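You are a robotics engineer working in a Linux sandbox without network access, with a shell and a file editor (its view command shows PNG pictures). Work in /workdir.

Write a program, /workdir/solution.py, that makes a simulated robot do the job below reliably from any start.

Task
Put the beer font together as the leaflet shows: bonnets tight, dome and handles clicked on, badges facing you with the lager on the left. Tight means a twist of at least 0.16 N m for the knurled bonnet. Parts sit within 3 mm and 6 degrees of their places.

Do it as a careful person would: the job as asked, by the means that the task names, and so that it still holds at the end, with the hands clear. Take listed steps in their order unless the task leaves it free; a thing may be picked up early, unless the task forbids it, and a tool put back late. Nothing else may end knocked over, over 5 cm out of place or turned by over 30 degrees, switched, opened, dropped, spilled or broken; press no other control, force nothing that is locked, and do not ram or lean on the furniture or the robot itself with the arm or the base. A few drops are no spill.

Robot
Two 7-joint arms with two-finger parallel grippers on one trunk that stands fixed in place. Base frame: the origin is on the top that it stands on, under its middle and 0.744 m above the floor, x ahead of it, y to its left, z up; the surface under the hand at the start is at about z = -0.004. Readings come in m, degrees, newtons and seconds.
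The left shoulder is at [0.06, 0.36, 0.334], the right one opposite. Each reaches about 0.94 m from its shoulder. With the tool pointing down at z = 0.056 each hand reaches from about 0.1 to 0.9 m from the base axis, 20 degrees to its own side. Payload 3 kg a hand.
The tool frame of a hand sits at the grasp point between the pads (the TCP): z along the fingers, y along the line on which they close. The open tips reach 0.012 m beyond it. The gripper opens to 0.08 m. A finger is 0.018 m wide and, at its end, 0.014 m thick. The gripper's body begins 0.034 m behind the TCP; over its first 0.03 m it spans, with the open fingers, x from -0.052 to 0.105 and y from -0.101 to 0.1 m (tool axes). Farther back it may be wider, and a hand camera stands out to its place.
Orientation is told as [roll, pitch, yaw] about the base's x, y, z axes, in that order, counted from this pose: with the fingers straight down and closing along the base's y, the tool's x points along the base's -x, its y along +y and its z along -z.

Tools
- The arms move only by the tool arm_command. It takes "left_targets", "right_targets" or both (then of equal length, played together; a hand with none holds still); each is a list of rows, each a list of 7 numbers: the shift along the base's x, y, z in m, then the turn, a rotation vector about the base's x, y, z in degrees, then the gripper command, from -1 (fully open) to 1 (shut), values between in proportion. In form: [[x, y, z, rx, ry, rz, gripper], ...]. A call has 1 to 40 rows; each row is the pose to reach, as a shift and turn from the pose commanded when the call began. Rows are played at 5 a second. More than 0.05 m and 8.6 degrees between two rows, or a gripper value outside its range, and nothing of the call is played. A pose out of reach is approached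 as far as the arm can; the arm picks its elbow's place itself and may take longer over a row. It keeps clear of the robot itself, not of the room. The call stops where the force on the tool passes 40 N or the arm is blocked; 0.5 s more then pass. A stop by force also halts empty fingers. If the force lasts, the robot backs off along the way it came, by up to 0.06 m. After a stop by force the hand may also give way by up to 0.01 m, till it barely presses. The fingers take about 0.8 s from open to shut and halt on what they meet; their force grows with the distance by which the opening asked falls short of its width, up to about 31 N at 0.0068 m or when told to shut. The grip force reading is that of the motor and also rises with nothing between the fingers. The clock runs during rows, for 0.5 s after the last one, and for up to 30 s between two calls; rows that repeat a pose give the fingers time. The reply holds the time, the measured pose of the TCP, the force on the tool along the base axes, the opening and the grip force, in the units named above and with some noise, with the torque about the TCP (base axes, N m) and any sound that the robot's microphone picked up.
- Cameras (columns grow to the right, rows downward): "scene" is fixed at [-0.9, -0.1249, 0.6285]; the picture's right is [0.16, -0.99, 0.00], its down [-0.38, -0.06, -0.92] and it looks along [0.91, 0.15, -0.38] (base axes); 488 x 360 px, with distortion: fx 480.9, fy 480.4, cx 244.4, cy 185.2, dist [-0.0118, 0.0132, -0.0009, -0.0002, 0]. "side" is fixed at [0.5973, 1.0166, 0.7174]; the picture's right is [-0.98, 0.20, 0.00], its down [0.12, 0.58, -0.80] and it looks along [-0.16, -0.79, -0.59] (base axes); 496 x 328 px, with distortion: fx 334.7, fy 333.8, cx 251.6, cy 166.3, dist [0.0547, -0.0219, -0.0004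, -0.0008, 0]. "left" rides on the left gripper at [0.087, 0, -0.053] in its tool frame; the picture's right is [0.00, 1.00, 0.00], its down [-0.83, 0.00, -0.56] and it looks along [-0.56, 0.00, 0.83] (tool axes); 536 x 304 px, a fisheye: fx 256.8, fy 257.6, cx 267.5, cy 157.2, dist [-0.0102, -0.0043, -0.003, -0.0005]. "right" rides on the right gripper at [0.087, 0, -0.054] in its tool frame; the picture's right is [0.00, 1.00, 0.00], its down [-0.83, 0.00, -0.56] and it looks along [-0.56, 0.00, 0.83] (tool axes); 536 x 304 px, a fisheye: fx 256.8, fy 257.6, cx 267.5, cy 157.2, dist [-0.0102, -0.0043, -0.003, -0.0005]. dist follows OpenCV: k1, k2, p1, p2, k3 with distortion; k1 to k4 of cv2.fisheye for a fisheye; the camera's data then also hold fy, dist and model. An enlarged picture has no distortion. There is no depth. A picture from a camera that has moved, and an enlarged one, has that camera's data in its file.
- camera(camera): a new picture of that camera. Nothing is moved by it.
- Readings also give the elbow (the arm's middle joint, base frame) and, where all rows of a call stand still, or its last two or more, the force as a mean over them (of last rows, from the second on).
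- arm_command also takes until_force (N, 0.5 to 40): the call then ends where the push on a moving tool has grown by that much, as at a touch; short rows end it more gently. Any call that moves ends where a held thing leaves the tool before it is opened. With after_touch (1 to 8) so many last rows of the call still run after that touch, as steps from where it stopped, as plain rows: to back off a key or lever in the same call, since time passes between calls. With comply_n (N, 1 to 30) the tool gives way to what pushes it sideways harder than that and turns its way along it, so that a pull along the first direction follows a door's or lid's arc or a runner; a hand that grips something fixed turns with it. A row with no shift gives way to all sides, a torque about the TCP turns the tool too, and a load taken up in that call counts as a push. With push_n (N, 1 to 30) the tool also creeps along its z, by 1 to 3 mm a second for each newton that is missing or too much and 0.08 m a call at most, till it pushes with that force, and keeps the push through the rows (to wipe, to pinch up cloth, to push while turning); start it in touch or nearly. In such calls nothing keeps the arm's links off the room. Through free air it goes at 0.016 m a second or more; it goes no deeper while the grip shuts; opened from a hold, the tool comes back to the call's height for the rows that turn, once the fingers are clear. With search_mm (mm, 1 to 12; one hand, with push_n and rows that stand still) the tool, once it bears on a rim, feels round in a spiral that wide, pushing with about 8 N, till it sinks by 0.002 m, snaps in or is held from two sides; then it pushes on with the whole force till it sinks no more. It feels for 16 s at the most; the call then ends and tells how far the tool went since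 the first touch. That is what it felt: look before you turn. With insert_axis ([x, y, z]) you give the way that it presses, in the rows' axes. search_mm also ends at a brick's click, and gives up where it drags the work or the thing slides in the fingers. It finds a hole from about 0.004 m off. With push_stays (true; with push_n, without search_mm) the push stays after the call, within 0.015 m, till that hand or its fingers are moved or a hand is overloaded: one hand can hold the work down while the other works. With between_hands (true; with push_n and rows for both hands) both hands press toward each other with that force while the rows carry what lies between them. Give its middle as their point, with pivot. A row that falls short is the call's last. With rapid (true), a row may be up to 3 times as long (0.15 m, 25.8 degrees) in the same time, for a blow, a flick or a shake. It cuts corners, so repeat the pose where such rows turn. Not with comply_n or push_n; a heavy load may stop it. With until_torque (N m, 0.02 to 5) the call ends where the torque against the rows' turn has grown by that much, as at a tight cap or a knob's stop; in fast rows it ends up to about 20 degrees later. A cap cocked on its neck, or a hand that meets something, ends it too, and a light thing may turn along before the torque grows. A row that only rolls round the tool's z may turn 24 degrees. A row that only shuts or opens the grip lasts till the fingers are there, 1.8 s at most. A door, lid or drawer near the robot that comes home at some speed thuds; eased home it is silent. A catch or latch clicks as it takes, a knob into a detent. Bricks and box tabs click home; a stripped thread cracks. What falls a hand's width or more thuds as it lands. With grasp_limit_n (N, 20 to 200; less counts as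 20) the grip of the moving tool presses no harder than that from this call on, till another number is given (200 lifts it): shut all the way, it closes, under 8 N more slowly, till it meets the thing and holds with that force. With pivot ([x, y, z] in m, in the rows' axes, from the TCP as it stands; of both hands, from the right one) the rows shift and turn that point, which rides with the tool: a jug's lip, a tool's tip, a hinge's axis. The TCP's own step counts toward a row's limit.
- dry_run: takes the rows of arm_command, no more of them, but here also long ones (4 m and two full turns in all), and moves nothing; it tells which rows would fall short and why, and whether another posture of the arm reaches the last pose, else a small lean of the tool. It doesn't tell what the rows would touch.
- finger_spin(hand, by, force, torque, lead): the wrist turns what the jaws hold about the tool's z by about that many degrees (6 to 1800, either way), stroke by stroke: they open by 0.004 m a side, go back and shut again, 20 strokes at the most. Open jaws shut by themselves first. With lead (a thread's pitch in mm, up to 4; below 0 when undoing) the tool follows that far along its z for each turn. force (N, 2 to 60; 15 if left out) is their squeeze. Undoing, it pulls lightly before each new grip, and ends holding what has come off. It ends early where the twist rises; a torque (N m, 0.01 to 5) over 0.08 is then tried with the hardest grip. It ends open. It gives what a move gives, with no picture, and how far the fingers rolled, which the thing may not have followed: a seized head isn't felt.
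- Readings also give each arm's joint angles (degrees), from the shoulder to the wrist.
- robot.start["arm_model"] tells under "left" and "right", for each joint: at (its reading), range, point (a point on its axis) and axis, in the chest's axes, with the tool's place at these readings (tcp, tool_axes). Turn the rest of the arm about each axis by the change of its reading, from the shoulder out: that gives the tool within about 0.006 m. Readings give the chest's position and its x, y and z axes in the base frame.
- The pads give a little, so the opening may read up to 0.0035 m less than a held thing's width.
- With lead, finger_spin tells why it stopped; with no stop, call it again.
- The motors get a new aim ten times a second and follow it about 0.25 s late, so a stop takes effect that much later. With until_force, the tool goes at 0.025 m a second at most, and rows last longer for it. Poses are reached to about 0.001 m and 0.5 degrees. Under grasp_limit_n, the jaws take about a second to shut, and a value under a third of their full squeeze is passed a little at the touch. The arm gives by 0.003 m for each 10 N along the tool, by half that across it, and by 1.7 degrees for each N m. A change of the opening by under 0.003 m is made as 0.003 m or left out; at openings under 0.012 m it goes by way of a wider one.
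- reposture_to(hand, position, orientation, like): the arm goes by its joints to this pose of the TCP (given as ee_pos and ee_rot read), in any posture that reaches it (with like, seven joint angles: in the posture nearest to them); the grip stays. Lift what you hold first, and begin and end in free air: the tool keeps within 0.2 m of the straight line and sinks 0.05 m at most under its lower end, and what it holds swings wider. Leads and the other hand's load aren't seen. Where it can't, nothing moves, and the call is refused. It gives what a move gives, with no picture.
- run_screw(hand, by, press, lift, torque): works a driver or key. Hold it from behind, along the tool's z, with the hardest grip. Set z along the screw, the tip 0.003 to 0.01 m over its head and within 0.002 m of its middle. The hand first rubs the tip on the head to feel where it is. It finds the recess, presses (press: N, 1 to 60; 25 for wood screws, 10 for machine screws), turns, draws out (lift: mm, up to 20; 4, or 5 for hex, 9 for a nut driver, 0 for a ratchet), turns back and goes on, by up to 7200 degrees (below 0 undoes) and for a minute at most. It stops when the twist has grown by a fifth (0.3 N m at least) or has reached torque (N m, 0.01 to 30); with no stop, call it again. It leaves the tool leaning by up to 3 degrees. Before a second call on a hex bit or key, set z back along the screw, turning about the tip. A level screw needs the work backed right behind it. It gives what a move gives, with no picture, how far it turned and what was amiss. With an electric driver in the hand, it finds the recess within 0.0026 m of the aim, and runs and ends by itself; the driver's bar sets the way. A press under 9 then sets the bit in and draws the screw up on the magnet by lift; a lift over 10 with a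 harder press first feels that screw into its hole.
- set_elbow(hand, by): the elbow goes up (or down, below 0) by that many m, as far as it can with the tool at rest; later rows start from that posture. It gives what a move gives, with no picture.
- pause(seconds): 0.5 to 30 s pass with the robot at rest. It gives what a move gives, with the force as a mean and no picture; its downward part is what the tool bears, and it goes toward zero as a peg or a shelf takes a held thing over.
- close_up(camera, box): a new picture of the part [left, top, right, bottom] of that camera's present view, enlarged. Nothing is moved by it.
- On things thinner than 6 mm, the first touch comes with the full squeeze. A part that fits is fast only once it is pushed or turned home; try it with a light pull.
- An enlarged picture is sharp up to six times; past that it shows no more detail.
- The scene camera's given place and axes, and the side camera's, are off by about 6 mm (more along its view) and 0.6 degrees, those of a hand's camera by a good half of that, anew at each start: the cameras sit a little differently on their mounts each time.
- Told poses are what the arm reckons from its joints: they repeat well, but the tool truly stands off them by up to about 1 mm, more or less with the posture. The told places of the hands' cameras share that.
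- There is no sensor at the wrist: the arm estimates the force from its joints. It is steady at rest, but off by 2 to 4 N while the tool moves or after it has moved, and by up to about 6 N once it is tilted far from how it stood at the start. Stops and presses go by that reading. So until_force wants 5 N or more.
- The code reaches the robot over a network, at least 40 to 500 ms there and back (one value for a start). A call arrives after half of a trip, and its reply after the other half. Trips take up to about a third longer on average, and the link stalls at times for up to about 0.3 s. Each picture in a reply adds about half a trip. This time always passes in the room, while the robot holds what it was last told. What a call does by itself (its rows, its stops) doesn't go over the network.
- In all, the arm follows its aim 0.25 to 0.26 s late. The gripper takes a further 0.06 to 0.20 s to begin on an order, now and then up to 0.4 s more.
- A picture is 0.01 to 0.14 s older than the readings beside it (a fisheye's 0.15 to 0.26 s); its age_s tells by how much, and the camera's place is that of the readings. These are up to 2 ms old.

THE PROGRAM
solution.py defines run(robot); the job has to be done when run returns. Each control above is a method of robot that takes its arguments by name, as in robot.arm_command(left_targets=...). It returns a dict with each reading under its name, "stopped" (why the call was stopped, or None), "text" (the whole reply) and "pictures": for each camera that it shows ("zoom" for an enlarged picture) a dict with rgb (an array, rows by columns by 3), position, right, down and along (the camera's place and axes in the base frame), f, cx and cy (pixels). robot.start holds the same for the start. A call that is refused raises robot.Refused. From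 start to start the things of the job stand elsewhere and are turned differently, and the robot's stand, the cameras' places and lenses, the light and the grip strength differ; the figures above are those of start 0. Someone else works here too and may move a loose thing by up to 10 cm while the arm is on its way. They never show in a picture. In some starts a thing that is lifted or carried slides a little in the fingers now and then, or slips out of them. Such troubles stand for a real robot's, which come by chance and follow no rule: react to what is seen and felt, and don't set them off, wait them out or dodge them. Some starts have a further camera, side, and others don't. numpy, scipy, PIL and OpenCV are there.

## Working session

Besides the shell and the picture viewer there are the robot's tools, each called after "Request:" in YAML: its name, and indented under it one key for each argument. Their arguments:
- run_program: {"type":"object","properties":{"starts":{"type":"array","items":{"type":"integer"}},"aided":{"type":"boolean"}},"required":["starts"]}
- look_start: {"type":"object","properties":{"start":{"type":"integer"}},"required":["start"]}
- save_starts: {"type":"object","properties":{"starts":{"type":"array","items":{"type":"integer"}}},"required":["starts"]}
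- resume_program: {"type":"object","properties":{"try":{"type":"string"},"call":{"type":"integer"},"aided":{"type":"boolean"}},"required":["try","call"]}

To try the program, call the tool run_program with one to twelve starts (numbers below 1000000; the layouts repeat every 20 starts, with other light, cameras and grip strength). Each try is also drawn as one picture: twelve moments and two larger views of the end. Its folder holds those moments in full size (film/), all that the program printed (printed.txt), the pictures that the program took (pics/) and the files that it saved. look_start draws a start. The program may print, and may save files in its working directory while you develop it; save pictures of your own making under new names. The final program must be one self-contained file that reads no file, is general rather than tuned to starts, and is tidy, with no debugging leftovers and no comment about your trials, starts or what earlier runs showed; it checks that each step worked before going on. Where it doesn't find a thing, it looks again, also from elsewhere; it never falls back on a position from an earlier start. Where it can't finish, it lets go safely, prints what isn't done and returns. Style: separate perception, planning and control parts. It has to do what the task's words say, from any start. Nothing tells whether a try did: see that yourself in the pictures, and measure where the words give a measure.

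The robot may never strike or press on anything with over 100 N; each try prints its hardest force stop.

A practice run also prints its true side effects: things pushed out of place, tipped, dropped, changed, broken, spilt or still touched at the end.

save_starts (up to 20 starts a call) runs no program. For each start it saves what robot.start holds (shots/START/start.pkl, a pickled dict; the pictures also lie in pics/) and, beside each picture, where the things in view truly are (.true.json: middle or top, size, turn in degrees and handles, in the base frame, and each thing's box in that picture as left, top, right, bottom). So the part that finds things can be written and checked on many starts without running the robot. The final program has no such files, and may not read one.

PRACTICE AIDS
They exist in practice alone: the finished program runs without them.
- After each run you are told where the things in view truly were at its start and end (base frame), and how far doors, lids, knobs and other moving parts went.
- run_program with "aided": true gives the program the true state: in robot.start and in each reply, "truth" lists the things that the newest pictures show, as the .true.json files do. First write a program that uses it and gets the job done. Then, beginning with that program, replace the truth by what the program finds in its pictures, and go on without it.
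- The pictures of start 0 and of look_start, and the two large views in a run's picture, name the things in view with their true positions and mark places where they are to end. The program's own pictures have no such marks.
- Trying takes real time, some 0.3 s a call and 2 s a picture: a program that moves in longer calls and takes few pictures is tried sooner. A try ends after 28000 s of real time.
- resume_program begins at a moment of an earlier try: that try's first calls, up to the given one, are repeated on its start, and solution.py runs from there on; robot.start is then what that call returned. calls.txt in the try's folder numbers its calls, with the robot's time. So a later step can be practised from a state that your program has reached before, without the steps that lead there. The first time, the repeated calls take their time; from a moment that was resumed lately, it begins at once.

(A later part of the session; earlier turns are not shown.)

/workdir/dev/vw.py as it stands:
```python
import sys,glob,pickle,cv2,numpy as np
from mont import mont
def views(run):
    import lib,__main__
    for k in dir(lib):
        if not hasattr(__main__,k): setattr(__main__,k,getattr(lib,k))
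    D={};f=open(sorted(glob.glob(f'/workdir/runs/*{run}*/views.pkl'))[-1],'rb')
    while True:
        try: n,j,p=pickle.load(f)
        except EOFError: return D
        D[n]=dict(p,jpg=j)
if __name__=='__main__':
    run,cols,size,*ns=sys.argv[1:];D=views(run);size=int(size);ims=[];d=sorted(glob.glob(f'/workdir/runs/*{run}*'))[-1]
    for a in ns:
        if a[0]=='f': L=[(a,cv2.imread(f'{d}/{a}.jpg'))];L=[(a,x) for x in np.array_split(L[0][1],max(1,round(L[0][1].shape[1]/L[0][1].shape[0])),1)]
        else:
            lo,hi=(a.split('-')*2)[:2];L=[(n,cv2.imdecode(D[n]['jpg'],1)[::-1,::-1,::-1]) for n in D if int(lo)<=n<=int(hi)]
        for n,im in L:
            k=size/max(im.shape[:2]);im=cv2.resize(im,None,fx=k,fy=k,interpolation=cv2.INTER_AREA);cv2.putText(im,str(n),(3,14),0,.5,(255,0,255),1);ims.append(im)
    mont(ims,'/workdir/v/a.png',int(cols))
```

View /workdir/runs/042_start68/f10.jpg

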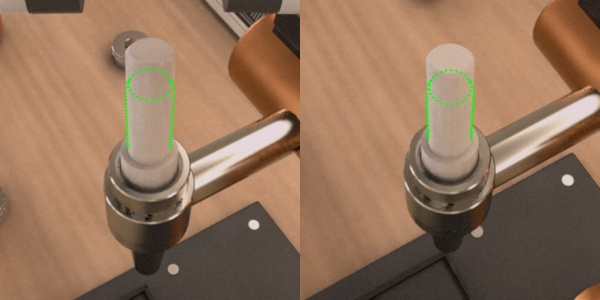

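```bash
cd /workdir && cat src/f_find.py
```

```text
def tint_share(views, points, colour):
    """For each point, the share of the views in which it has the colour."""
    if not len(points):
        return np.zeros(0)
    middle = points.mean(0)
    radius = length(points - middle).max() + 0.01
    hits, seen = sum((view.tinted(points, colour) for view in views if view.shows(middle, radius)),
                     np.zeros((2, len(points))))
    return hits / (seen + np.clip(0.02 * len(views), 0.02, 0.4))


def merit(thing, views, tolerance, others):
    """From 0 to 1, how well edges and colour together bear a thing out."""
    kind = KINDS[thing.kind]
    tint = tint_share(views, thing.point(kind.probes), kind.colour).mean()
    return grade(thing, views, tolerance, others) * min(1, 0.3 + tint)


def resting(name, rest, scale):
    """A thing in one of its rests over the origin, in all the turns worth telling apart."""
    kind, (pose, period) = KINDS[name], rest
    pose = pose.copy()
    pose[:3, 3] *= scale * MM
    thing = Thing(name, kind.solids, pose, scale)
    count = math.ceil(math.radians(period) * thing.ball()[1] / (2.4 * kind.grain))
    return [thing.at(turn("z", yaw) @ pose) for yaw in np.linspace(0, period, count or 1, False)]


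def sweep(name, rests, scale, views, spots, count):
    """The likeliest guesses for a thing that rests on one of the spots, so many for each region."""
    kind, scores, guesses = KINDS[name], [], []
    for rest in rests:
        turns = resting(name, rest, scale)
        probes = np.array([guess.point(kind.probes) for guess in turns])
        height = probes[:, 0].mean(0)
        likely = spots[tint_share(views, spots + height, kind.colour) > 0.34]
        if kind.hollow and rest is kind.rests[0]:
            likely = likely[tint_share(views, likely + height * UP, DARK) > 0.34]
        cells = np.floor(likely[:, :2] / (0.12 if height[2] > 0.018 else 0.4)) @ [1, 100]
        for cell in np.unique(cells):
            here = likely[cells == cell]
            middle = here.mean(0)
            table = np.array([match(guess.at(shift(middle) @ guess.pose), views, here - middle,
                                    kind.grain, samples=32) for guess in turns])
            top = np.argsort(-table.max(0))[:1500]
            here, best, best_turn = here[top], table.max(0)[top], table.argmax(0)[top]
            points = here[:, None] + probes[best_turn]
            tint = tint_share(views, points.reshape(-1, 3), kind.colour).reshape(len(top), -1)
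            best *= 0.2 + tint.mean(1)
            for _ in range(count):
                index = best.argmax()
                guess = turns[best_turn[index]]
                scores.append(best[index])
                guesses.append(guess.at(shift(here[index]) @ guess.pose))
                best[length(here - here[index]) < 5 * kind.grain] = -1
    return [guesses[index] for index in np.argsort(scores)[::-1] if scores[index] > 0]


def is_round(thing):
    return isinstance(thing.solids[0], Lathe)


def is_badge(thing):
    return thing.kind.endswith("badge")


def is_large(thing):
    return thing.kind in ("tray", "grid")


def is_lying(thing):
    return abs(thing.axis[2]) < 0.6


def spun(thing, axis, degrees):
    """The thing turned about an axis through its middle."""
    middle = thing.ball()[0]
    return thing.at(shift(middle) @ turn(axis, degrees) @ shift(-middle) @ thing.pose)


def levelled(thing):
    """The thing set truly upright, or a badge truly flat, if it is nearly so."""
    axis = thing.pose[:3, 0] * thing.pose[2, 0] if is_badge(thing) and is_lying(thing) else thing.axis
    lean = angle_between(axis, UP)
    return spun(thing, np.cross(axis, UP), lean * (lean < 8))


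def print_contrast(badge, views):
    """How clearly the views show the disc that is printed near the top of a badge's face."""
    points = badge.point(lattice([-4], (0, -17, 17), (39, 41))).reshape(3, 2, 3)
    total, seen = sum((view.shade(points).sum(2) for view in views
                       if unit(badge.origin - view.eye) @ badge.pose[:3, 0] > 0.3), np.zeros((2, 3)))
    shades = total / (seen + 0.1) * (1 if badge.kind == "cider badge" else -1)
    return shades[0] - shades[1:].max()


def as_printed(badge, views):
    """A badge turned so that its print is where the views show it, or else away from them."""
    ways = [badge, *(spun(badge, axis, 180) for axis in badge.pose[:3, 2::-1].T)]
    contrasts = [print_contrast(way, views) for way in ways]
    if max(contrasts) > 0.2:
        return ways[np.argmax(contrasts)]
    return max(ways[:2], key=lambda way: (views[-1].eye - way.origin) @ way.pose[:3, 0])


def as_bored(bonnet, views):
    """A bonnet turned so that the hole in its top and the bore below are as the views show them."""
    doubt = 0.0
    for view in views:
        from_above = (view.eye - bonnet.ball()[0]) @ bonnet.axis > 0
        face = bonnet.solids[0].profile[int(from_above), 1]
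        rings = [Lathe([(radius, face)], [(radius, face)], outlined=False) for radius in (HOLE, BORE)]
        hole, bore = (match(Thing("ring", [ring], bonnet.pose, bonnet.scale), [view],
                            np.zeros((1, 3)), 0.0006)[0] for ring in rings)
        doubt += bore - hole if from_above else hole - bore
    return spun(bonnet, bonnet.pose[:3, 0], 180 * (doubt > 0.25))


def as_shown(part, views):
    """A part whose outline is the same either way round, turned as the views show it to be."""
    if is_badge(part) and is_lying(part):
        return as_printed(part, views)
    return as_bored(part, views) if part.kind == "bonnet" else part


def framing(thing, margin):
    """Balls that between them hold a thing and a margin, each small enough for one picture."""
    middle, radius = thing.ball()
    if not is_large(thing):
        return [(middle, radius + margin)]
    return [(middle + along * radius * thing.pose[:3, 1], 0.55 * radius + margin)
            for along in (-0.55, 0.55)]


def home_in(thing, views, reach, finest, others, height=0.0):
    """Searches about a resting thing's place, from coarse to fine, then fits it to the views."""
    axes = [UP, thing.pose[:3, 1]] if is_lying(thing) else [UP] * (not is_round(thing))
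    tolerance = reach / 6
    offsets = lattice(span(reach, tolerance), span(reach, tolerance), span(height, 0.003))
    while True:
        angle = math.degrees(2 * tolerance / thing.ball()[1])
        guesses = [thing] + [spun(thing, axis, sign * angle) for axis in axes for sign in (1, -1)]
        thing = best_match(guesses, views, offsets, tolerance, others)
        if tolerance < finest * MM:
            break
        tolerance *= 0.6
        near = span(4 * tolerance, 0.8 * tolerance)
        offsets = lattice(near, near, span(min(height, tolerance), tolerance))
    tilt = 10 if is_lying(thing) else 1
    return fit(thing, views, freedom((5, 5, 2), (tilt, tilt, 10)),
               np.array([2.2, 1.6, 1, 1]) * finest, others)


def settle(guess, views, reach, finest, others, height=0.0):
    """Homes in on a guess, a lying one both ways round. Returns its merit and the fit."""
    fits = [home_in(spun(guess, UP, way), views, reach, finest, others, height)
            for way in ((0, 180) if is_lying(guess) and is_round(guess) else (0,))]
    return max(((merit(thing, views, 0.7 * finest * MM, others), thing) for thing in fits),
               key=lambda pair: pair[0])


def propped(part, views, others):
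    """The best fit for a flat part that may rest on something at one side."""
    guesses = []
    for roll, pitch in lattice(span(8, 2), span(15, 3)):
        guess = spun(spun(part, part.pose[:3, 0], roll), part.pose[:3, 1], pitch)
        rise = part.corners()[:, 2].min() - guess.corners()[:, 2].min()
        guesses.append(guess.at(shift(rise * UP) @ guess.pose))
    near = span(0.008, 0.002)
    guess = best_match(guesses, views, lattice(near, near, span(0.006, 0.002)), 0.002, others)
    return fit(guess, views, freedom(3, 3), (2.5, 1.5, 1, 0.6, 0.4), others)


def find_from_near(part, views, others):
    """A resting part as close views show it, with its grade. The later views must agree alone.

    Of fits that are about as good, it takes the one that has the part nearest to where it was.
    """
    level = levelled(part)
    fits = [home_in(part, views, 0.003, 0.4, others),
            fit(level, views, freedom((5, 5, 2), (1, 1, 10)), (5, 3, 2, 1.2, 0.7, 0.4), others)]
    fits += [settle(level.at(shift(rise * UP) @ level.pose), views, 4 * KINDS[part.kind].grain, 0.4,
                    others)[1] for rise in span(0.005, 0.0025)]
    fits += [propped(level, views, others)] if is_large(part) else []
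    scores = np.array([[grades(seen, some, others) for some in (views, views[len(views) // 2:])]
                       for seen in fits]).min(1).mean(1)
    moved = length(np.array([seen.ball()[0] for seen in fits]) - part.ball()[0])
    best = (scores - 10 * np.minimum(moved, 0.005 if is_large(part) else 0.008)).argmax()
    seen = fits[best]
    if part.kind in ("seal", "bonnet"):
        seen = spun(seen, UP, 180 * (seen.axis @ part.axis < 0))
    return scores[best], as_shown(seen, views)


def find_in_hand(held, views):
    """A held part as the hand's own camera shows it, with its grade.

    It may have slid or swung between the pads, and the grid may have turned about its knob.
    The farther a fit has it from where it was, the better that fit has to be.
    """
    tool, play = views[0].tool, 20 * held.ball()[1]
    tolerance, down = max(0.7, play), unit(tool[:3, :3] @ (tool[2, :3] * [-1, 0, -1]))
    if held.kind == "seal":
        held = Thing("seal", seal_shape((views[0].opening / MM + PAD_GIVE) / held.scale),
                     held.pose, held.scale)

    def search(thing, way, pivot, degrees, sideways=0):
        guesses = [thing.at(pivot @ turn("y", angle) @ inverse(pivot) @ thing.pose)
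                   for angle in span(degrees, 3)]
        offsets = lattice(range(-8, 17), span(sideways, 1.5)) @ [way, tool[:3, 0]] * MM
        return best_match(guesses, views, offsets, tolerance * MM, toll=5)

    slid = [search(held, way, held.pose @ turn("x", 90), 24 * (held.kind == "grid"))
            for way in (down, tool[:3, 2])]
    swung = [search(slid[0], down, tool, degrees) for degrees in (3, 48)]
    sidled = search(held, tool[:3, 2], tool, 9, 12)
    spread = freedom((0.6, 1, 1), (play, min(2 * play, 1.5), play), 1.5, tool)
    fits = [fit(guess, views, spread, (2 * tolerance, 1.2 * tolerance, 0.7, 0.4))
            for guess in (held, *slid, *swung, sidled)]
    moves = np.array([difference(held.pose, seen.pose) for seen in fits])
    doubts = 1 + 25 * length(moves[:, :3]) + 2.5 * np.abs(moves[:, 3:] @ tool[:3, 1])
    scores = np.array([grades(seen, views).mean() for seen in fits])
    best = (scores / doubts)[:-1].argmax()
    if scores[-1] > 1.35 * scores[best] + 0.01 and held.kind != "seal":
        best = -1
    return scores[best], fits[best]


def find_seated(part, views, others):
    """A part as it sits at or over its seat, with its grade."""
    offsets = lattice(span(0.004, 0.001), span(0.004, 0.001), np.arange(-2, 26) * MM)
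    fits = [fit(guess, views, freedom(2, 4), (2, 1.2, 0.7, 0.4), others)
            for guess in (part, best_match([part], views, offsets, 0.0008, others))]
    scores = [grade(thing, views, 0.0004, others) for thing in fits]
    return (scores[1], fits[1]) if scores[1] > scores[0] + 0.08 else (scores[0], fits[0])


def shows_seal(views, font, seat):
    """Whether the red of a seal shows in the mouth of a tap."""
    mouth = font.point(lattice(seat[0] + span(6, 1.5), seat[1] + span(6, 1.5), [TAP_TOP]))
    return tint_share(views, mouth, RED).mean() > 0.08


def find_font(views):
    """A first guess at the font, from its dark plate and then from its whole outline."""
    spots = lattice(np.arange(0, 0.75, 0.008), span(0.5, 0.008), [-0.005])
    guesses = [Thing("font", font_shape(), plate.pose @ turn("z", yaw + more)
                     @ shift(0.06 * scale, 0, 0), scale)
               for plate in sweep("plate", KINDS["plate"].rests, 1.0, views, spots, 2)[:2]
               for yaw, more, scale in lattice(range(0, 360, 90), (-2, 2), (0.96, 1.04))]
    near = span(0.016, 0.004)
    return best_match(guesses, views, lattice(near, near, span(0.008, 0.008)), 0.005)


def find_rack(font, views):
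    guess = Thing("rack", rack_shape(), font.pose, font.scale)
    offsets = lattice(span(0.1, 0.004), span(0.1, 0.004) - 0.27, [0]) @ font.pose[:3, :3].T
    return fit(best_match([guess], views, offsets, 0.003), views, freedom((5, 5, 0), (0, 0, 5)),
               (4, 3, 1.5))


def find_leaflet(font, views):
    """The leaflet, which faces much as the font does, by the dark plan on it and by its outline."""
    guess = Thing("leaflet", leaflet_shape(), font.pose)
    offsets = lattice(span(0.5, 0.007), span(0.7, 0.007), [0])

    def shade(ys):
        points = guess.point(on_leaflet(ys, (-24, -10, 5))) + offsets[:, None]
        total, seen = sum(view.shade(points) for view in views).sum(2)
        return total / (seen + 2)

    paper = np.min([shade([y]) for y in (-46, 46, 70, 160)], 0)
    contrast = np.minimum(paper - np.max([shade([y]) for y in span(28, 28)], 0), 0.6)
    likely = np.argsort(-contrast)[:400]
    plan, fits = guess.point(on_leaflet([0], [0]))[0], []
    for scale in 1.02 + span(0.09, 0.03):
        guesses = []
        for yaw in span(12, 2):
            tried = guess.at(font.pose @ turn("z", yaw), scale)
            moves = offsets[likely] + (plan - tried.point(on_leaflet([0], [0]))) * [1, 1, 0]
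            scores = match(tried, views, moves, 0.006) + 0.6 * contrast[likely]
            guesses.append((scores.max(), tried.at(shift(moves[scores.argmax()]) @ tried.pose)))
        fits.append(fit(max(guesses, key=lambda pair: pair[0])[1], views,
                        freedom((10, 10, 0), (0, 0, 3), 3), (8, 6, 4, 3)))
    return best_match(fits, views, np.zeros((1, 3)), 0.003)


class Scene:
    """Where everything is believed to be."""

    def __init__(self, font, views):
        self.font = font
        self.stand = Thing("stand", stand_shape(), np.eye(4))
        self.beyond = Thing("beyond", beyond_shape(), font.pose)
        self.loose, self.fitted, self.leaflets = [], {}, []
        self.mislaid, self.disproved = [], []
        self.mask(views)
        self.rack = find_rack(font, views)
        self.leaflets.append(find_leaflet(font, views))
        self.ground = [corner for thing in (font, self.rack, *self.leaflets)
                       for corner in thing.corners()] + [(0.1, 0.4, 0), (0.1, -0.4, 0)]

    @property
    def table(self):
        return self.font.origin[2]

    def things(self, without=None):
        everything = [self.font, self.rack, self.stand, self.beyond, *self.leaflets,
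                      *self.fitted.values(), *self.loose]
        return [thing for thing in everything if thing is not without]

    def greys(self):
        """Points without colour, on the font's plate and on the leaflet's paper."""
        return np.vstack([self.font.point(lattice(span(30, 10), (-80, -60, 60, 80), [PLATE_TOP])),
                          self.leaflets[0].point(on_leaflet((-46, 46, 70, 160), span(30, 6)))])

    def disprove(self, part):
        """Notes that a part is to be sought anew, and that its place has misled once."""
        self.disproved.append(part)
        self.mislaid.append(part)

    def font_near(self, seat, views):
        """The font, placed by what close views show of it and its fittings around a seat."""
        fittings = [placed(solid, shift(step.seat)) for step, part in self.fitted.items()
                    if step.kind in ("piston", "bonnet") and step.seat != seat
                    for solid in part.solids]
        solids = [solid for solid in self.font.solids + fittings
                  if solid.distance(apply(solid.into, [seat]))[0] < 120]
        others = [part for step, part in self.fitted.items()
                  if step.kind not in ("seal", "piston", "bonnet") or step.seat == seat]
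        seen = fit(Thing("font", solids, self.font.pose, self.font.scale), views,
                   freedom(1.5, 0.05), (2.5, 1.5, 0.8, 0.5), others)
        return self.font.at(seen.pose)

    def near(self, thing, views):
        """The things that may hide some of this one in the views."""
        middle, radius = thing.ball()
        eyes = np.unique([view.eye.round(2) for view in views], axis=0)
        sight = np.linspace(middle, eyes, 30).reshape(-1, 3)
        return [other for other in self.things(thing)
                if other.distance(sight).min() < radius]

    def mask(self, views):
        """Leaves the tall fixed things, and the edges of the flat ones, out of views of the table."""
        tall = [Thing(thing.kind, [solid for solid in thing.solids
                                   if apply(solid.pose, solid.corners())[:, 2].max() > 20],
                      thing.pose, thing.scale) for thing in (self.font, self.stand)]
        plate = Thing("plate", self.font.solids[:1] + frame_shape(True), self.font.pose,
                      self.font.scale)
        aloft = [part for part in self.fitted.values() if part.origin[2] > self.table + 0.1]
        for view in views:
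            view.clear[:] = 1
            view.cover([*tall, *aloft, *self.leaflets, *view.hand])
            view.cover_edges([plate, self.stand])

    def within(self, spots):
        """Those spots that lie amid things seen to stand on the table, and so on the table."""
        hull = cv2.convexHull(np.array(self.ground)[:, :2].astype(np.float32))
        return spots[[cv2.pointPolygonTest(hull, tuple(spot[:2]), True) > 0.02 for spot in spots]]

    def beside(self, part, distance):
        """The loose parts of other kinds that come so near to this one, the nearest first."""
        gaps = {other: part.distance(other.surface(0.005)).min() for other in self.loose
                if other.kind != part.kind}
        return sorted((other for other in gaps if gaps[other] < distance), key=gaps.get)

    def spots(self, grain, around=None, radius=0.0):
        """Places on which a loose thing may rest, all over the table or around a point."""
        step = 1.25 * grain
        if around is None:
            spots = lattice(np.arange(-0.28, 0.8, step), span(0.7, step), [self.table])
        else:
            spots = lattice(around[0] + span(radius, step), around[1] + span(radius, step),
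                            [self.table])
        spots = spots[self.beyond.distance(spots) > 0.018]
        tops = {"font": PLATE_TOP, "rack": RACK_TOP, "tray": 2, "grid": 3.5}
        for base in self.things():
            if base.kind in tops:
                on = base.solids[0].distance(base.drawn(spots) * [1, 1, 0]) < 1
                spots[on, 2] = base.point(0, 0, tops[base.kind])[2]
        return spots

    def facing(self, part, views):
        """A part the way round that it is seen to be. A standing badge faces as the font does."""
        if is_badge(part) and not is_lying(part):
            return spun(part, part.axis, 180 * (part.pose[:3, 0] @ self.font.pose[:3, 0] < 0))
        return as_shown(levelled(part) if is_badge(part) else part, views)

    def seek(self, name, views, count, spots, any_rest=False):
        """Up to so many things of a kind that the views show, with their merits, the best first."""
        kind, taken, found = KINDS[name], self.things(), []

        def has_room(thing):
            return all((other.distance(thing.point(kind.probes)) < 0.0005).mean() < 0.4
                       and length(other.ball()[0] - thing.ball()[0]) > 0.01 for other in taken)

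        for thing in taken:
            if thing.kind in (name, "grid") and thing in self.loose:
                spots = spots[thing.distance(spots) > 0.004]
        guesses = sweep(name, kind.rests[:None if any_rest else kind.usual], self.font.scale,
                        views, spots, 6)
        guesses = sorted(itertools.islice(filter(has_room, guesses), 30),
                         key=lambda guess: -merit(guess, views, kind.grain, ()))
        fits = [settle(guess, views, 3 * kind.grain, 1.3, self.near(guess, views), 0.003)
                for guess in guesses[:3 + 3 * count]]
        fits = [(score * 0.75 ** sum(length(ghost.ball()[0] - thing.ball()[0]) < 0.015
                                     for ghost in self.disproved), thing) for score, thing in fits]
        for score, thing in sorted(fits, key=lambda pair: -pair[0]):
            if has_room(thing):
                found.append((score, self.facing(thing, views)))
                taken.append(thing)
        return found[:count]
```

```bash
cd /workdir && cat dev/rl.py; cat src/e_fit.py | sed -n 1,162p; ls dev | tr '\n' ' '; grep -l "fits(" dev/t*.py | tail -2
```

```text
"loads views and scenes saved by a run"
from lib import *
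import vw,functools
@functools.lru_cache(None)
def allviews(run): return vw.views(run)
def rundir(run): return sorted(glob.glob(f'/workdir/runs/{run}*'))[-1]
def mk(run,p):
    c=Cam();c.correction=p['corr'];c.cast=p['cast'];v=unpack(dict(p,jpg=allviews(run)[p['n']]['jpg']),c);v.hand=p['more'];v.n=p['n'];return v
def fresh(*things):
    for t in things:
        if t.kind in KINDS: t.solids=KINDS[t.kind].solids
        if t.kind=='font': t.solids=font_shape()
        if t.kind=='stand': t.solids=stand_shape()
        if t.kind=='beyond': t.solids=beyond_shape()
        if t.kind=='rack': t.solids=rack_shape()
def seekdata(run,name):
    allviews(run);P,S=pickle.load(open(f'{rundir(run)}/{name}.pkl','rb'));fresh(*S.things());V=[mk(run,p) for p in P];S.mask(V);return V,S
def fits(run):
    allviews(run);f=open(f'{rundir(run)}/fits.pkl','rb')
    while True:
        try: k,who,g,th,P,oth=pickle.load(f)
        except EOFError: return
        fresh(g,th,*oth);yield k,who,g,th,P,oth
def colours(v,pts):
    px=v.project(pts);r,g,b=((5.0+sample(v.smooth,px))/v.camera.cast).T
    return np.stack([np.log(r/g),np.log(g/b),np.maximum(r,g)/v.light],1)[v.seen(px)>.9]
class FakeRobot:
    def __init__(s,start): s.start=start
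def state(run,n):
    import __main__,lib
    for k in dir(lib):
        if not hasattr(__main__,k): setattr(__main__,k,getattr(lib,k))
    scene,arms,title,start=pickle.load(open(f'{rundir(run)}/state{n}.pkl','rb'));fresh(*scene.things())
    job=Job(FakeRobot(start));job.rig.planner.scene=scene
    for a,x in zip(job.rig.arms,arms): a.camera.correction,a.camera.cast,a.parked,a.opening,a.load=x
    return job
def zoom(v,th,p,r,size=330,others=()):
    m=th.point(*p);c=v.project(m);k=size/(2*r/v.pixel_size(m));M=np.array([[k,0,size/2-k*c[0]],[0,k,size/2-k*c[1]]])
    im=cv2.warpAffine((255*(v.rgb[...,::-1]/255.)**0.8).astype(np.uint8),M,(size,size),flags=cv2.INTER_CUBIC)
    P,_=v.outline(th,r/10,others)
    for u,w in (v.project(P)-c)*k+size/2: cv2.circle(im,(int(u*16),int(w*16)),12,(0,255,0),-1,cv2.LINE_AA,4)
    return im[::-1,::-1]
def truth(run,n=60):
    "truth at the last call up to n, merged"
    T=None
    for l in open(f'{rundir(run)}/truth.txt'):
        k,r=l.split(' ',1)
        if int(k)>n and T: break
        r=eval(r)
        if T is None or len(r)>=len(T)-3: T=r
    return T
def first_state(run): return min(int(f.split('state')[-1][:-4]) for f in glob.glob(f'{rundir(run)}/state*.pkl'))
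@functools.lru_cache(None)
def truths(run):
    return [(int(l.split(' ',1)[0]),l.split(' ',1)[1]) for l in open(f'{rundir(run)}/truth.txt')]
def true_at(run,n,kind,near):
    for k,r in sorted(truths(run),key=lambda x:(abs(x[0]-n)))[:6]:
        c=[x for x in eval(r) if kind in x['name']]
        if c: return min(c,key=lambda x:length(x['centre']-near))
def centre(t): return t.point(t.drawn(t.corners()).min(0)/2+t.drawn(t.corners()).max(0)/2)
RUNS=sorted(f.split('/')[-2] for f in glob.glob('/workdir/runs/*/fits.pkl') if glob.glob(f.replace('fits.pkl','truth.txt')) and glob.glob(f.replace('fits.pkl','views.pkl')))
def cases(kind=None,who=None,runs=None):
    for run in runs or RUNS:
        try:
            for k,w,g,th,P,oth in fits(run):
                if (kind is None or g.kind in kind) and (who is None or w in who):
                    yield run,k,w,g,th,[mk(run,p) for p in P],oth,true_at(run,P[-1]['n'],g.kind,centre(th))
        except (KeyError,AttributeError,TypeError) as e: print('skip',run,repr(e))
        allviews.cache_clear()
def at_truth(t,x):
    "upright thing moved to its true place"
    p=turn('z',x['yaw']+90*(t.kind in('tray','grid')));t=t.at(p);return t.at(shift(x['centre']-centre(t))@p)

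def match(thing, views, offsets, tolerance, others=(), samples=400):
    """From 0 to 1, how well the views show the thing's edges, for each offset from its place."""
    middle, radius = thing.ball()
    sums, most = np.zeros((2, len(offsets))), 1
    for view in views:
        rows = np.flatnonzero(view.contains(view.project(middle + offsets),
                                            -0.4 * radius / view.pixel_size(middle)))
        if not len(rows):
            continue
        points, along = thing.outline(view.eye, max(1.3 * tolerance, radius / 16),
                                      [*others, *view.hand])
        if len(points):
            some = np.linspace(0, len(points) - 1, min(samples, len(points))).astype(int)
            for part in np.array_split(rows, len(rows) // 4000 + 1):
                sums[:, part] += view.agreement(points[some], along[some], offsets[part], tolerance)
            most = max(most, len(some))
    return sums[0] / (sums[1] + 0.2 * most)


def grade(thing, views, tolerance, others=()):
    """From 0 to 1, how well the views show the thing's edges. Its worst side counts for more."""
    middle, radius = thing.ball()
    sums, most = np.zeros((2, 4)), 60
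    for view in views:
        if not view.shows(middle, 0.4 * radius):
            continue
        points, along = thing.outline(view.eye, radius / 20, [*others, *view.hand])
        outward = np.cross(along, points - view.eye)
        outward *= np.sign((outward * (points - middle)).sum(1))[:, None]
        across = np.cross(unit(middle - view.eye), thing.pose[:3, 1])
        sides = np.round(np.arctan2(outward @ across, outward @ thing.pose[:3, 1]) * 2 / math.pi) % 4
        for side in np.unique(sides):
            sums[:, int(side)] += view.agreement(points[sides == side], along[sides == side],
                                                 np.zeros((1, 3)), tolerance)[:, 0]
        most = max(most, len(points))
    overall = sums[0].sum() / (sums[1].sum() + most * min(0.05 * len(views), 0.5))
    return 0.6 * overall + 0.4 * ((sums[0] + 4 * overall) / (sums[1] + 4)).min()


def grades(thing, views, others=()):
    """The thing's grades in close views, from the finest tolerance to a coarse one."""
    finest = 0.0003 + 0.003 * thing.ball()[1]
    return np.array([grade(thing, views, finest * times, others) for times in (1, 2, 4)])


def best_match(guesses, views, offsets, tolerance, others=(), toll=0.0):
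    """The guess, shifted by one of the offsets, that the views bear out best.

    The toll is taken off the score for each metre of the shift.
    """
    scores = np.array([match(guess, views, offsets, tolerance, others) for guess in guesses])
    guess, offset = np.unravel_index((scores - toll * length(offsets)).argmax(), scores.shape)
    return guesses[guess].at(shift(offsets[offset]) @ guesses[guess].pose)


def freedom(millimetres, degrees=0, percent=0.0, axes=DOWNWARD):
    """How far a thing may be from its guess: along and about the axes of a pose, and in size."""
    spread = np.diag([*np.broadcast_to(millimetres, 3) * MM,
                      *np.radians(np.broadcast_to(degrees, 3)), percent / 100])
    return block_diag(axes[:3, :3], axes[:3, :3], 1) @ spread


def edge_errors(thing, view, reach, others):
    """How far the thing's edges lie from those in a view.

    Returns the errors, their weights, the size of a pixel, and how the errors change with the
    thing's pose and size (7 columns) and with the camera's pose on its mount (6 columns).
    """
    points, along = view.outline(thing, thing.ball()[1] / 36, others)
    if len(points) < 4:
        return None
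    planes, weight = view.edge_planes(points, along, reach)
    lever, ray, axes = points - thing.origin, points - view.eye, view.pose[:3, :3]
    return ((ray * planes).sum(1), weight, np.full(len(ray), view.pixel_size(points.mean(0))),
            np.column_stack([planes, np.cross(lever, planes), (lever * planes).sum(1)]),
            -np.hstack([planes @ axes, np.cross(ray, planes) @ axes]))


def robust_step(errors, weight, pixel, effect, reach, state):
    """The step that best removes the errors, for unknowns that should each stay within 1 of 0."""
    step = np.zeros(len(state))
    for share in (1, 0.7, 0.5, 0.35, 0.25, 0.25):
        spread = np.maximum(share * reach, 0.6 * pixel)
        trust = 0.2 * weight / (spread * (1 + ((errors + effect @ step) / spread) ** 2)) ** 2
        step = np.linalg.solve(effect.T @ (effect * trust[:, None]) + np.eye(len(state)),
                               -effect.T @ (errors * trust) - state)
    return step


def fit(thing, views, spread, reaches, others=()):
    """The thing with its edges drawn onto those of the views, over shrinking reaches (mm)."""
    views = [view for view in views if view.shows(*thing.ball())]
    state, scale = np.zeros(7), thing.scale
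    for reach in np.array(reaches) * MM:
        terms = [edge_errors(thing, view, reach, others) for view in views]
        if not any(terms):
            break
        errors, weight, pixel, effect, _ = map(np.concatenate, zip(*filter(None, terms)))
        step = robust_step(errors, weight, pixel, effect @ spread, reach, state)
        state += step
        thing = thing.at(nudged(thing.pose, spread @ step), scale * (1 + spread[6] @ state))
    return thing


def pads_in(view):
    return Thing("pads", [pad_edges(view.opening, side) for side in (1, -1)], view.tool)


def finger_colours(view, side, depths, offsets):
    """The colours on a finger's flank, so far (mm) behind its pad's face, for each offset."""
    flank = lattice([PAD_HALF], side * (view.opening / MM / 2 + np.array(depths)), range(-4, 8))
    return 5.0 + sample(view.smooth, view.project(apply(view.tool, flank * MM) + offsets[:, None]))


def pad_match(view, side, offsets):
    """For each offset, how well a view shows the edges of a dark pad on a white finger."""
    white, dark = (finger_colours(view, side, depths, offsets) for depths in ((10, 12), (3, 8)))
    pad = Thing("pad", [pad_edges(view.opening, side)], view.tool)
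    return match(pad, [view], offsets, 0.0008) + 0.3 * np.log(white / dark).mean((1, 2))


def centre_camera(camera, views):
    """Sets a camera's place on its mount by a view of each of its fingers."""
    pads, axes, fingers = pads_in(views[0]), views[0].told[:3, :3], list(zip(views, (1, -1)))
    offsets = lattice(span(0.012, 0.0008), span(0.012, 0.0008), span(0.018, 0.0015)) @ axes.T
    offset = offsets[np.min([pad_match(*finger, offsets) for finger in fingers], 0).argmax()]
    offset = fit(pads.at(shift(offset) @ pads.pose), views, freedom(3), (1, 0.5)).origin - pads.origin
    camera.correction = shift(-offset @ axes)


def balance(camera, views, greys):
    """Sets a camera's colour cast by points that are known to be grey."""
    colours = np.vstack([view.colours(greys)[0] for view in views if view.camera is camera])
    if len(colours):
        cast = np.median(colours / colours.sum(1, keepdims=True), 0)
        camera.cast = cast / cast.max()


def calibrate(font, font_views, pad_views, reaches):
    """Fits the font's pose and size together with the cameras' poses on their mounts."""
    cameras = list(dict.fromkeys(view.camera for view in font_views))
    spread = block_diag(freedom(20, (0, 0, 10), 10), *[freedom(3, 0.5)[:6, :6]] * len(cameras))
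    state = np.zeros(len(spread))
    for reach in np.array(reaches) * MM:
        terms = []
        for view in font_views + pad_views:
            of_font = view in font_views
            found = (edge_errors(font, view, reach, ()) if of_font
                     else edge_errors(pads_in(view), view, 0.0006, ()))
            if found:
                effect = [found[3] * of_font] + [found[4] * (c is view.camera) for c in cameras]
                terms.append((found[0], found[1] * (1 if of_font else 5), found[2],
                              np.hstack(effect) @ spread))
        step = robust_step(*map(np.concatenate, zip(*terms)), reach, state)
        state += step
        step = spread @ step
        font = font.at(nudged(font.pose, step), font.scale * (1 + step[6]))
        for camera, change in zip(cameras, step[7:].reshape(-1, 6)):
            camera.correction = camera.correction @ nudged(np.eye(4), change)
    return font

Q026_start13.pkl Q026_start14.pkl Q026_start15.pkl Q029_start16.pkl Q029_start18.pkl Q030_start17.pkl Q030_start19.pkl Q030_start21.pkl Q033_start20.pkl Q033_start22.pkl Q033_start23.pkl Q033_start24.pkl Q035_start25.pkl Q035_start28.pkl Q035_start29.pkl Q035_start31.pkl S0.pkl S1.pkl S11.pkl S13.pkl S14.pkl S15.pkl S16.pkl S17.pkl S18.pkl S19.pkl S2.pkl S3.pkl S4.pkl S5.pkl S8.pkl S9.pkl base.py build.sh cal0.pkl cal1.pkl cal10.pkl cal2.pkl cal3.pkl cal4.pkl cal5.pkl cal6.pkl cal7.pkl cal8.pkl cal9.pkl col.pkl cv.py d1.pkl d2.pkl dbg.py e.sh e1.py e2.py e3.py e4.py e5.py ed.py env.sh ev.sh lg.sh lib.py m1.pkl m1.py m2.pkl m2.py m3.py m4.py m5.py map.py mont.py o0.txt o1.txt p51.pkl res.sh rl.py sc0.pkl sc1.pkl sc10.pkl sc2.pkl sc3.pkl sc4.pkl sc5.pkl sc6.pkl sc7.pkl sc8.pkl sc9.pkl st.py t10.py t11.py t12.py t13.py t14.py t15.py t16.py t17.py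 t18.py t19.py t2.py t20.pkl t20.py t20b.py t21.py t22.pkl t22.py t23.py t24.py t25.py t26.py t27.py t28.py t3.py t30.py t31.py t32.py t33.py t34.py t35.py t36.py t37.py t38.py t39.py t4.py t40.py t41.py t42.py t43.py t44.py t45.py t46.py t47.py t48.py t49.py t5.py t50.py t51.py t52.py t53.py t54.py t55.py t56.py t57.py t58.py t6.py t60.py t61.py t62.py t63.py t64.py t65.py t66.py t67.pkl t67.py t68.py t7.py t8.py t9.py tab.py tm.py tr.py vw.py why.py x1.py x2.py x3.py x4.py x5.py x6.py xb.py dev/t16.py
dev/t18.py
```

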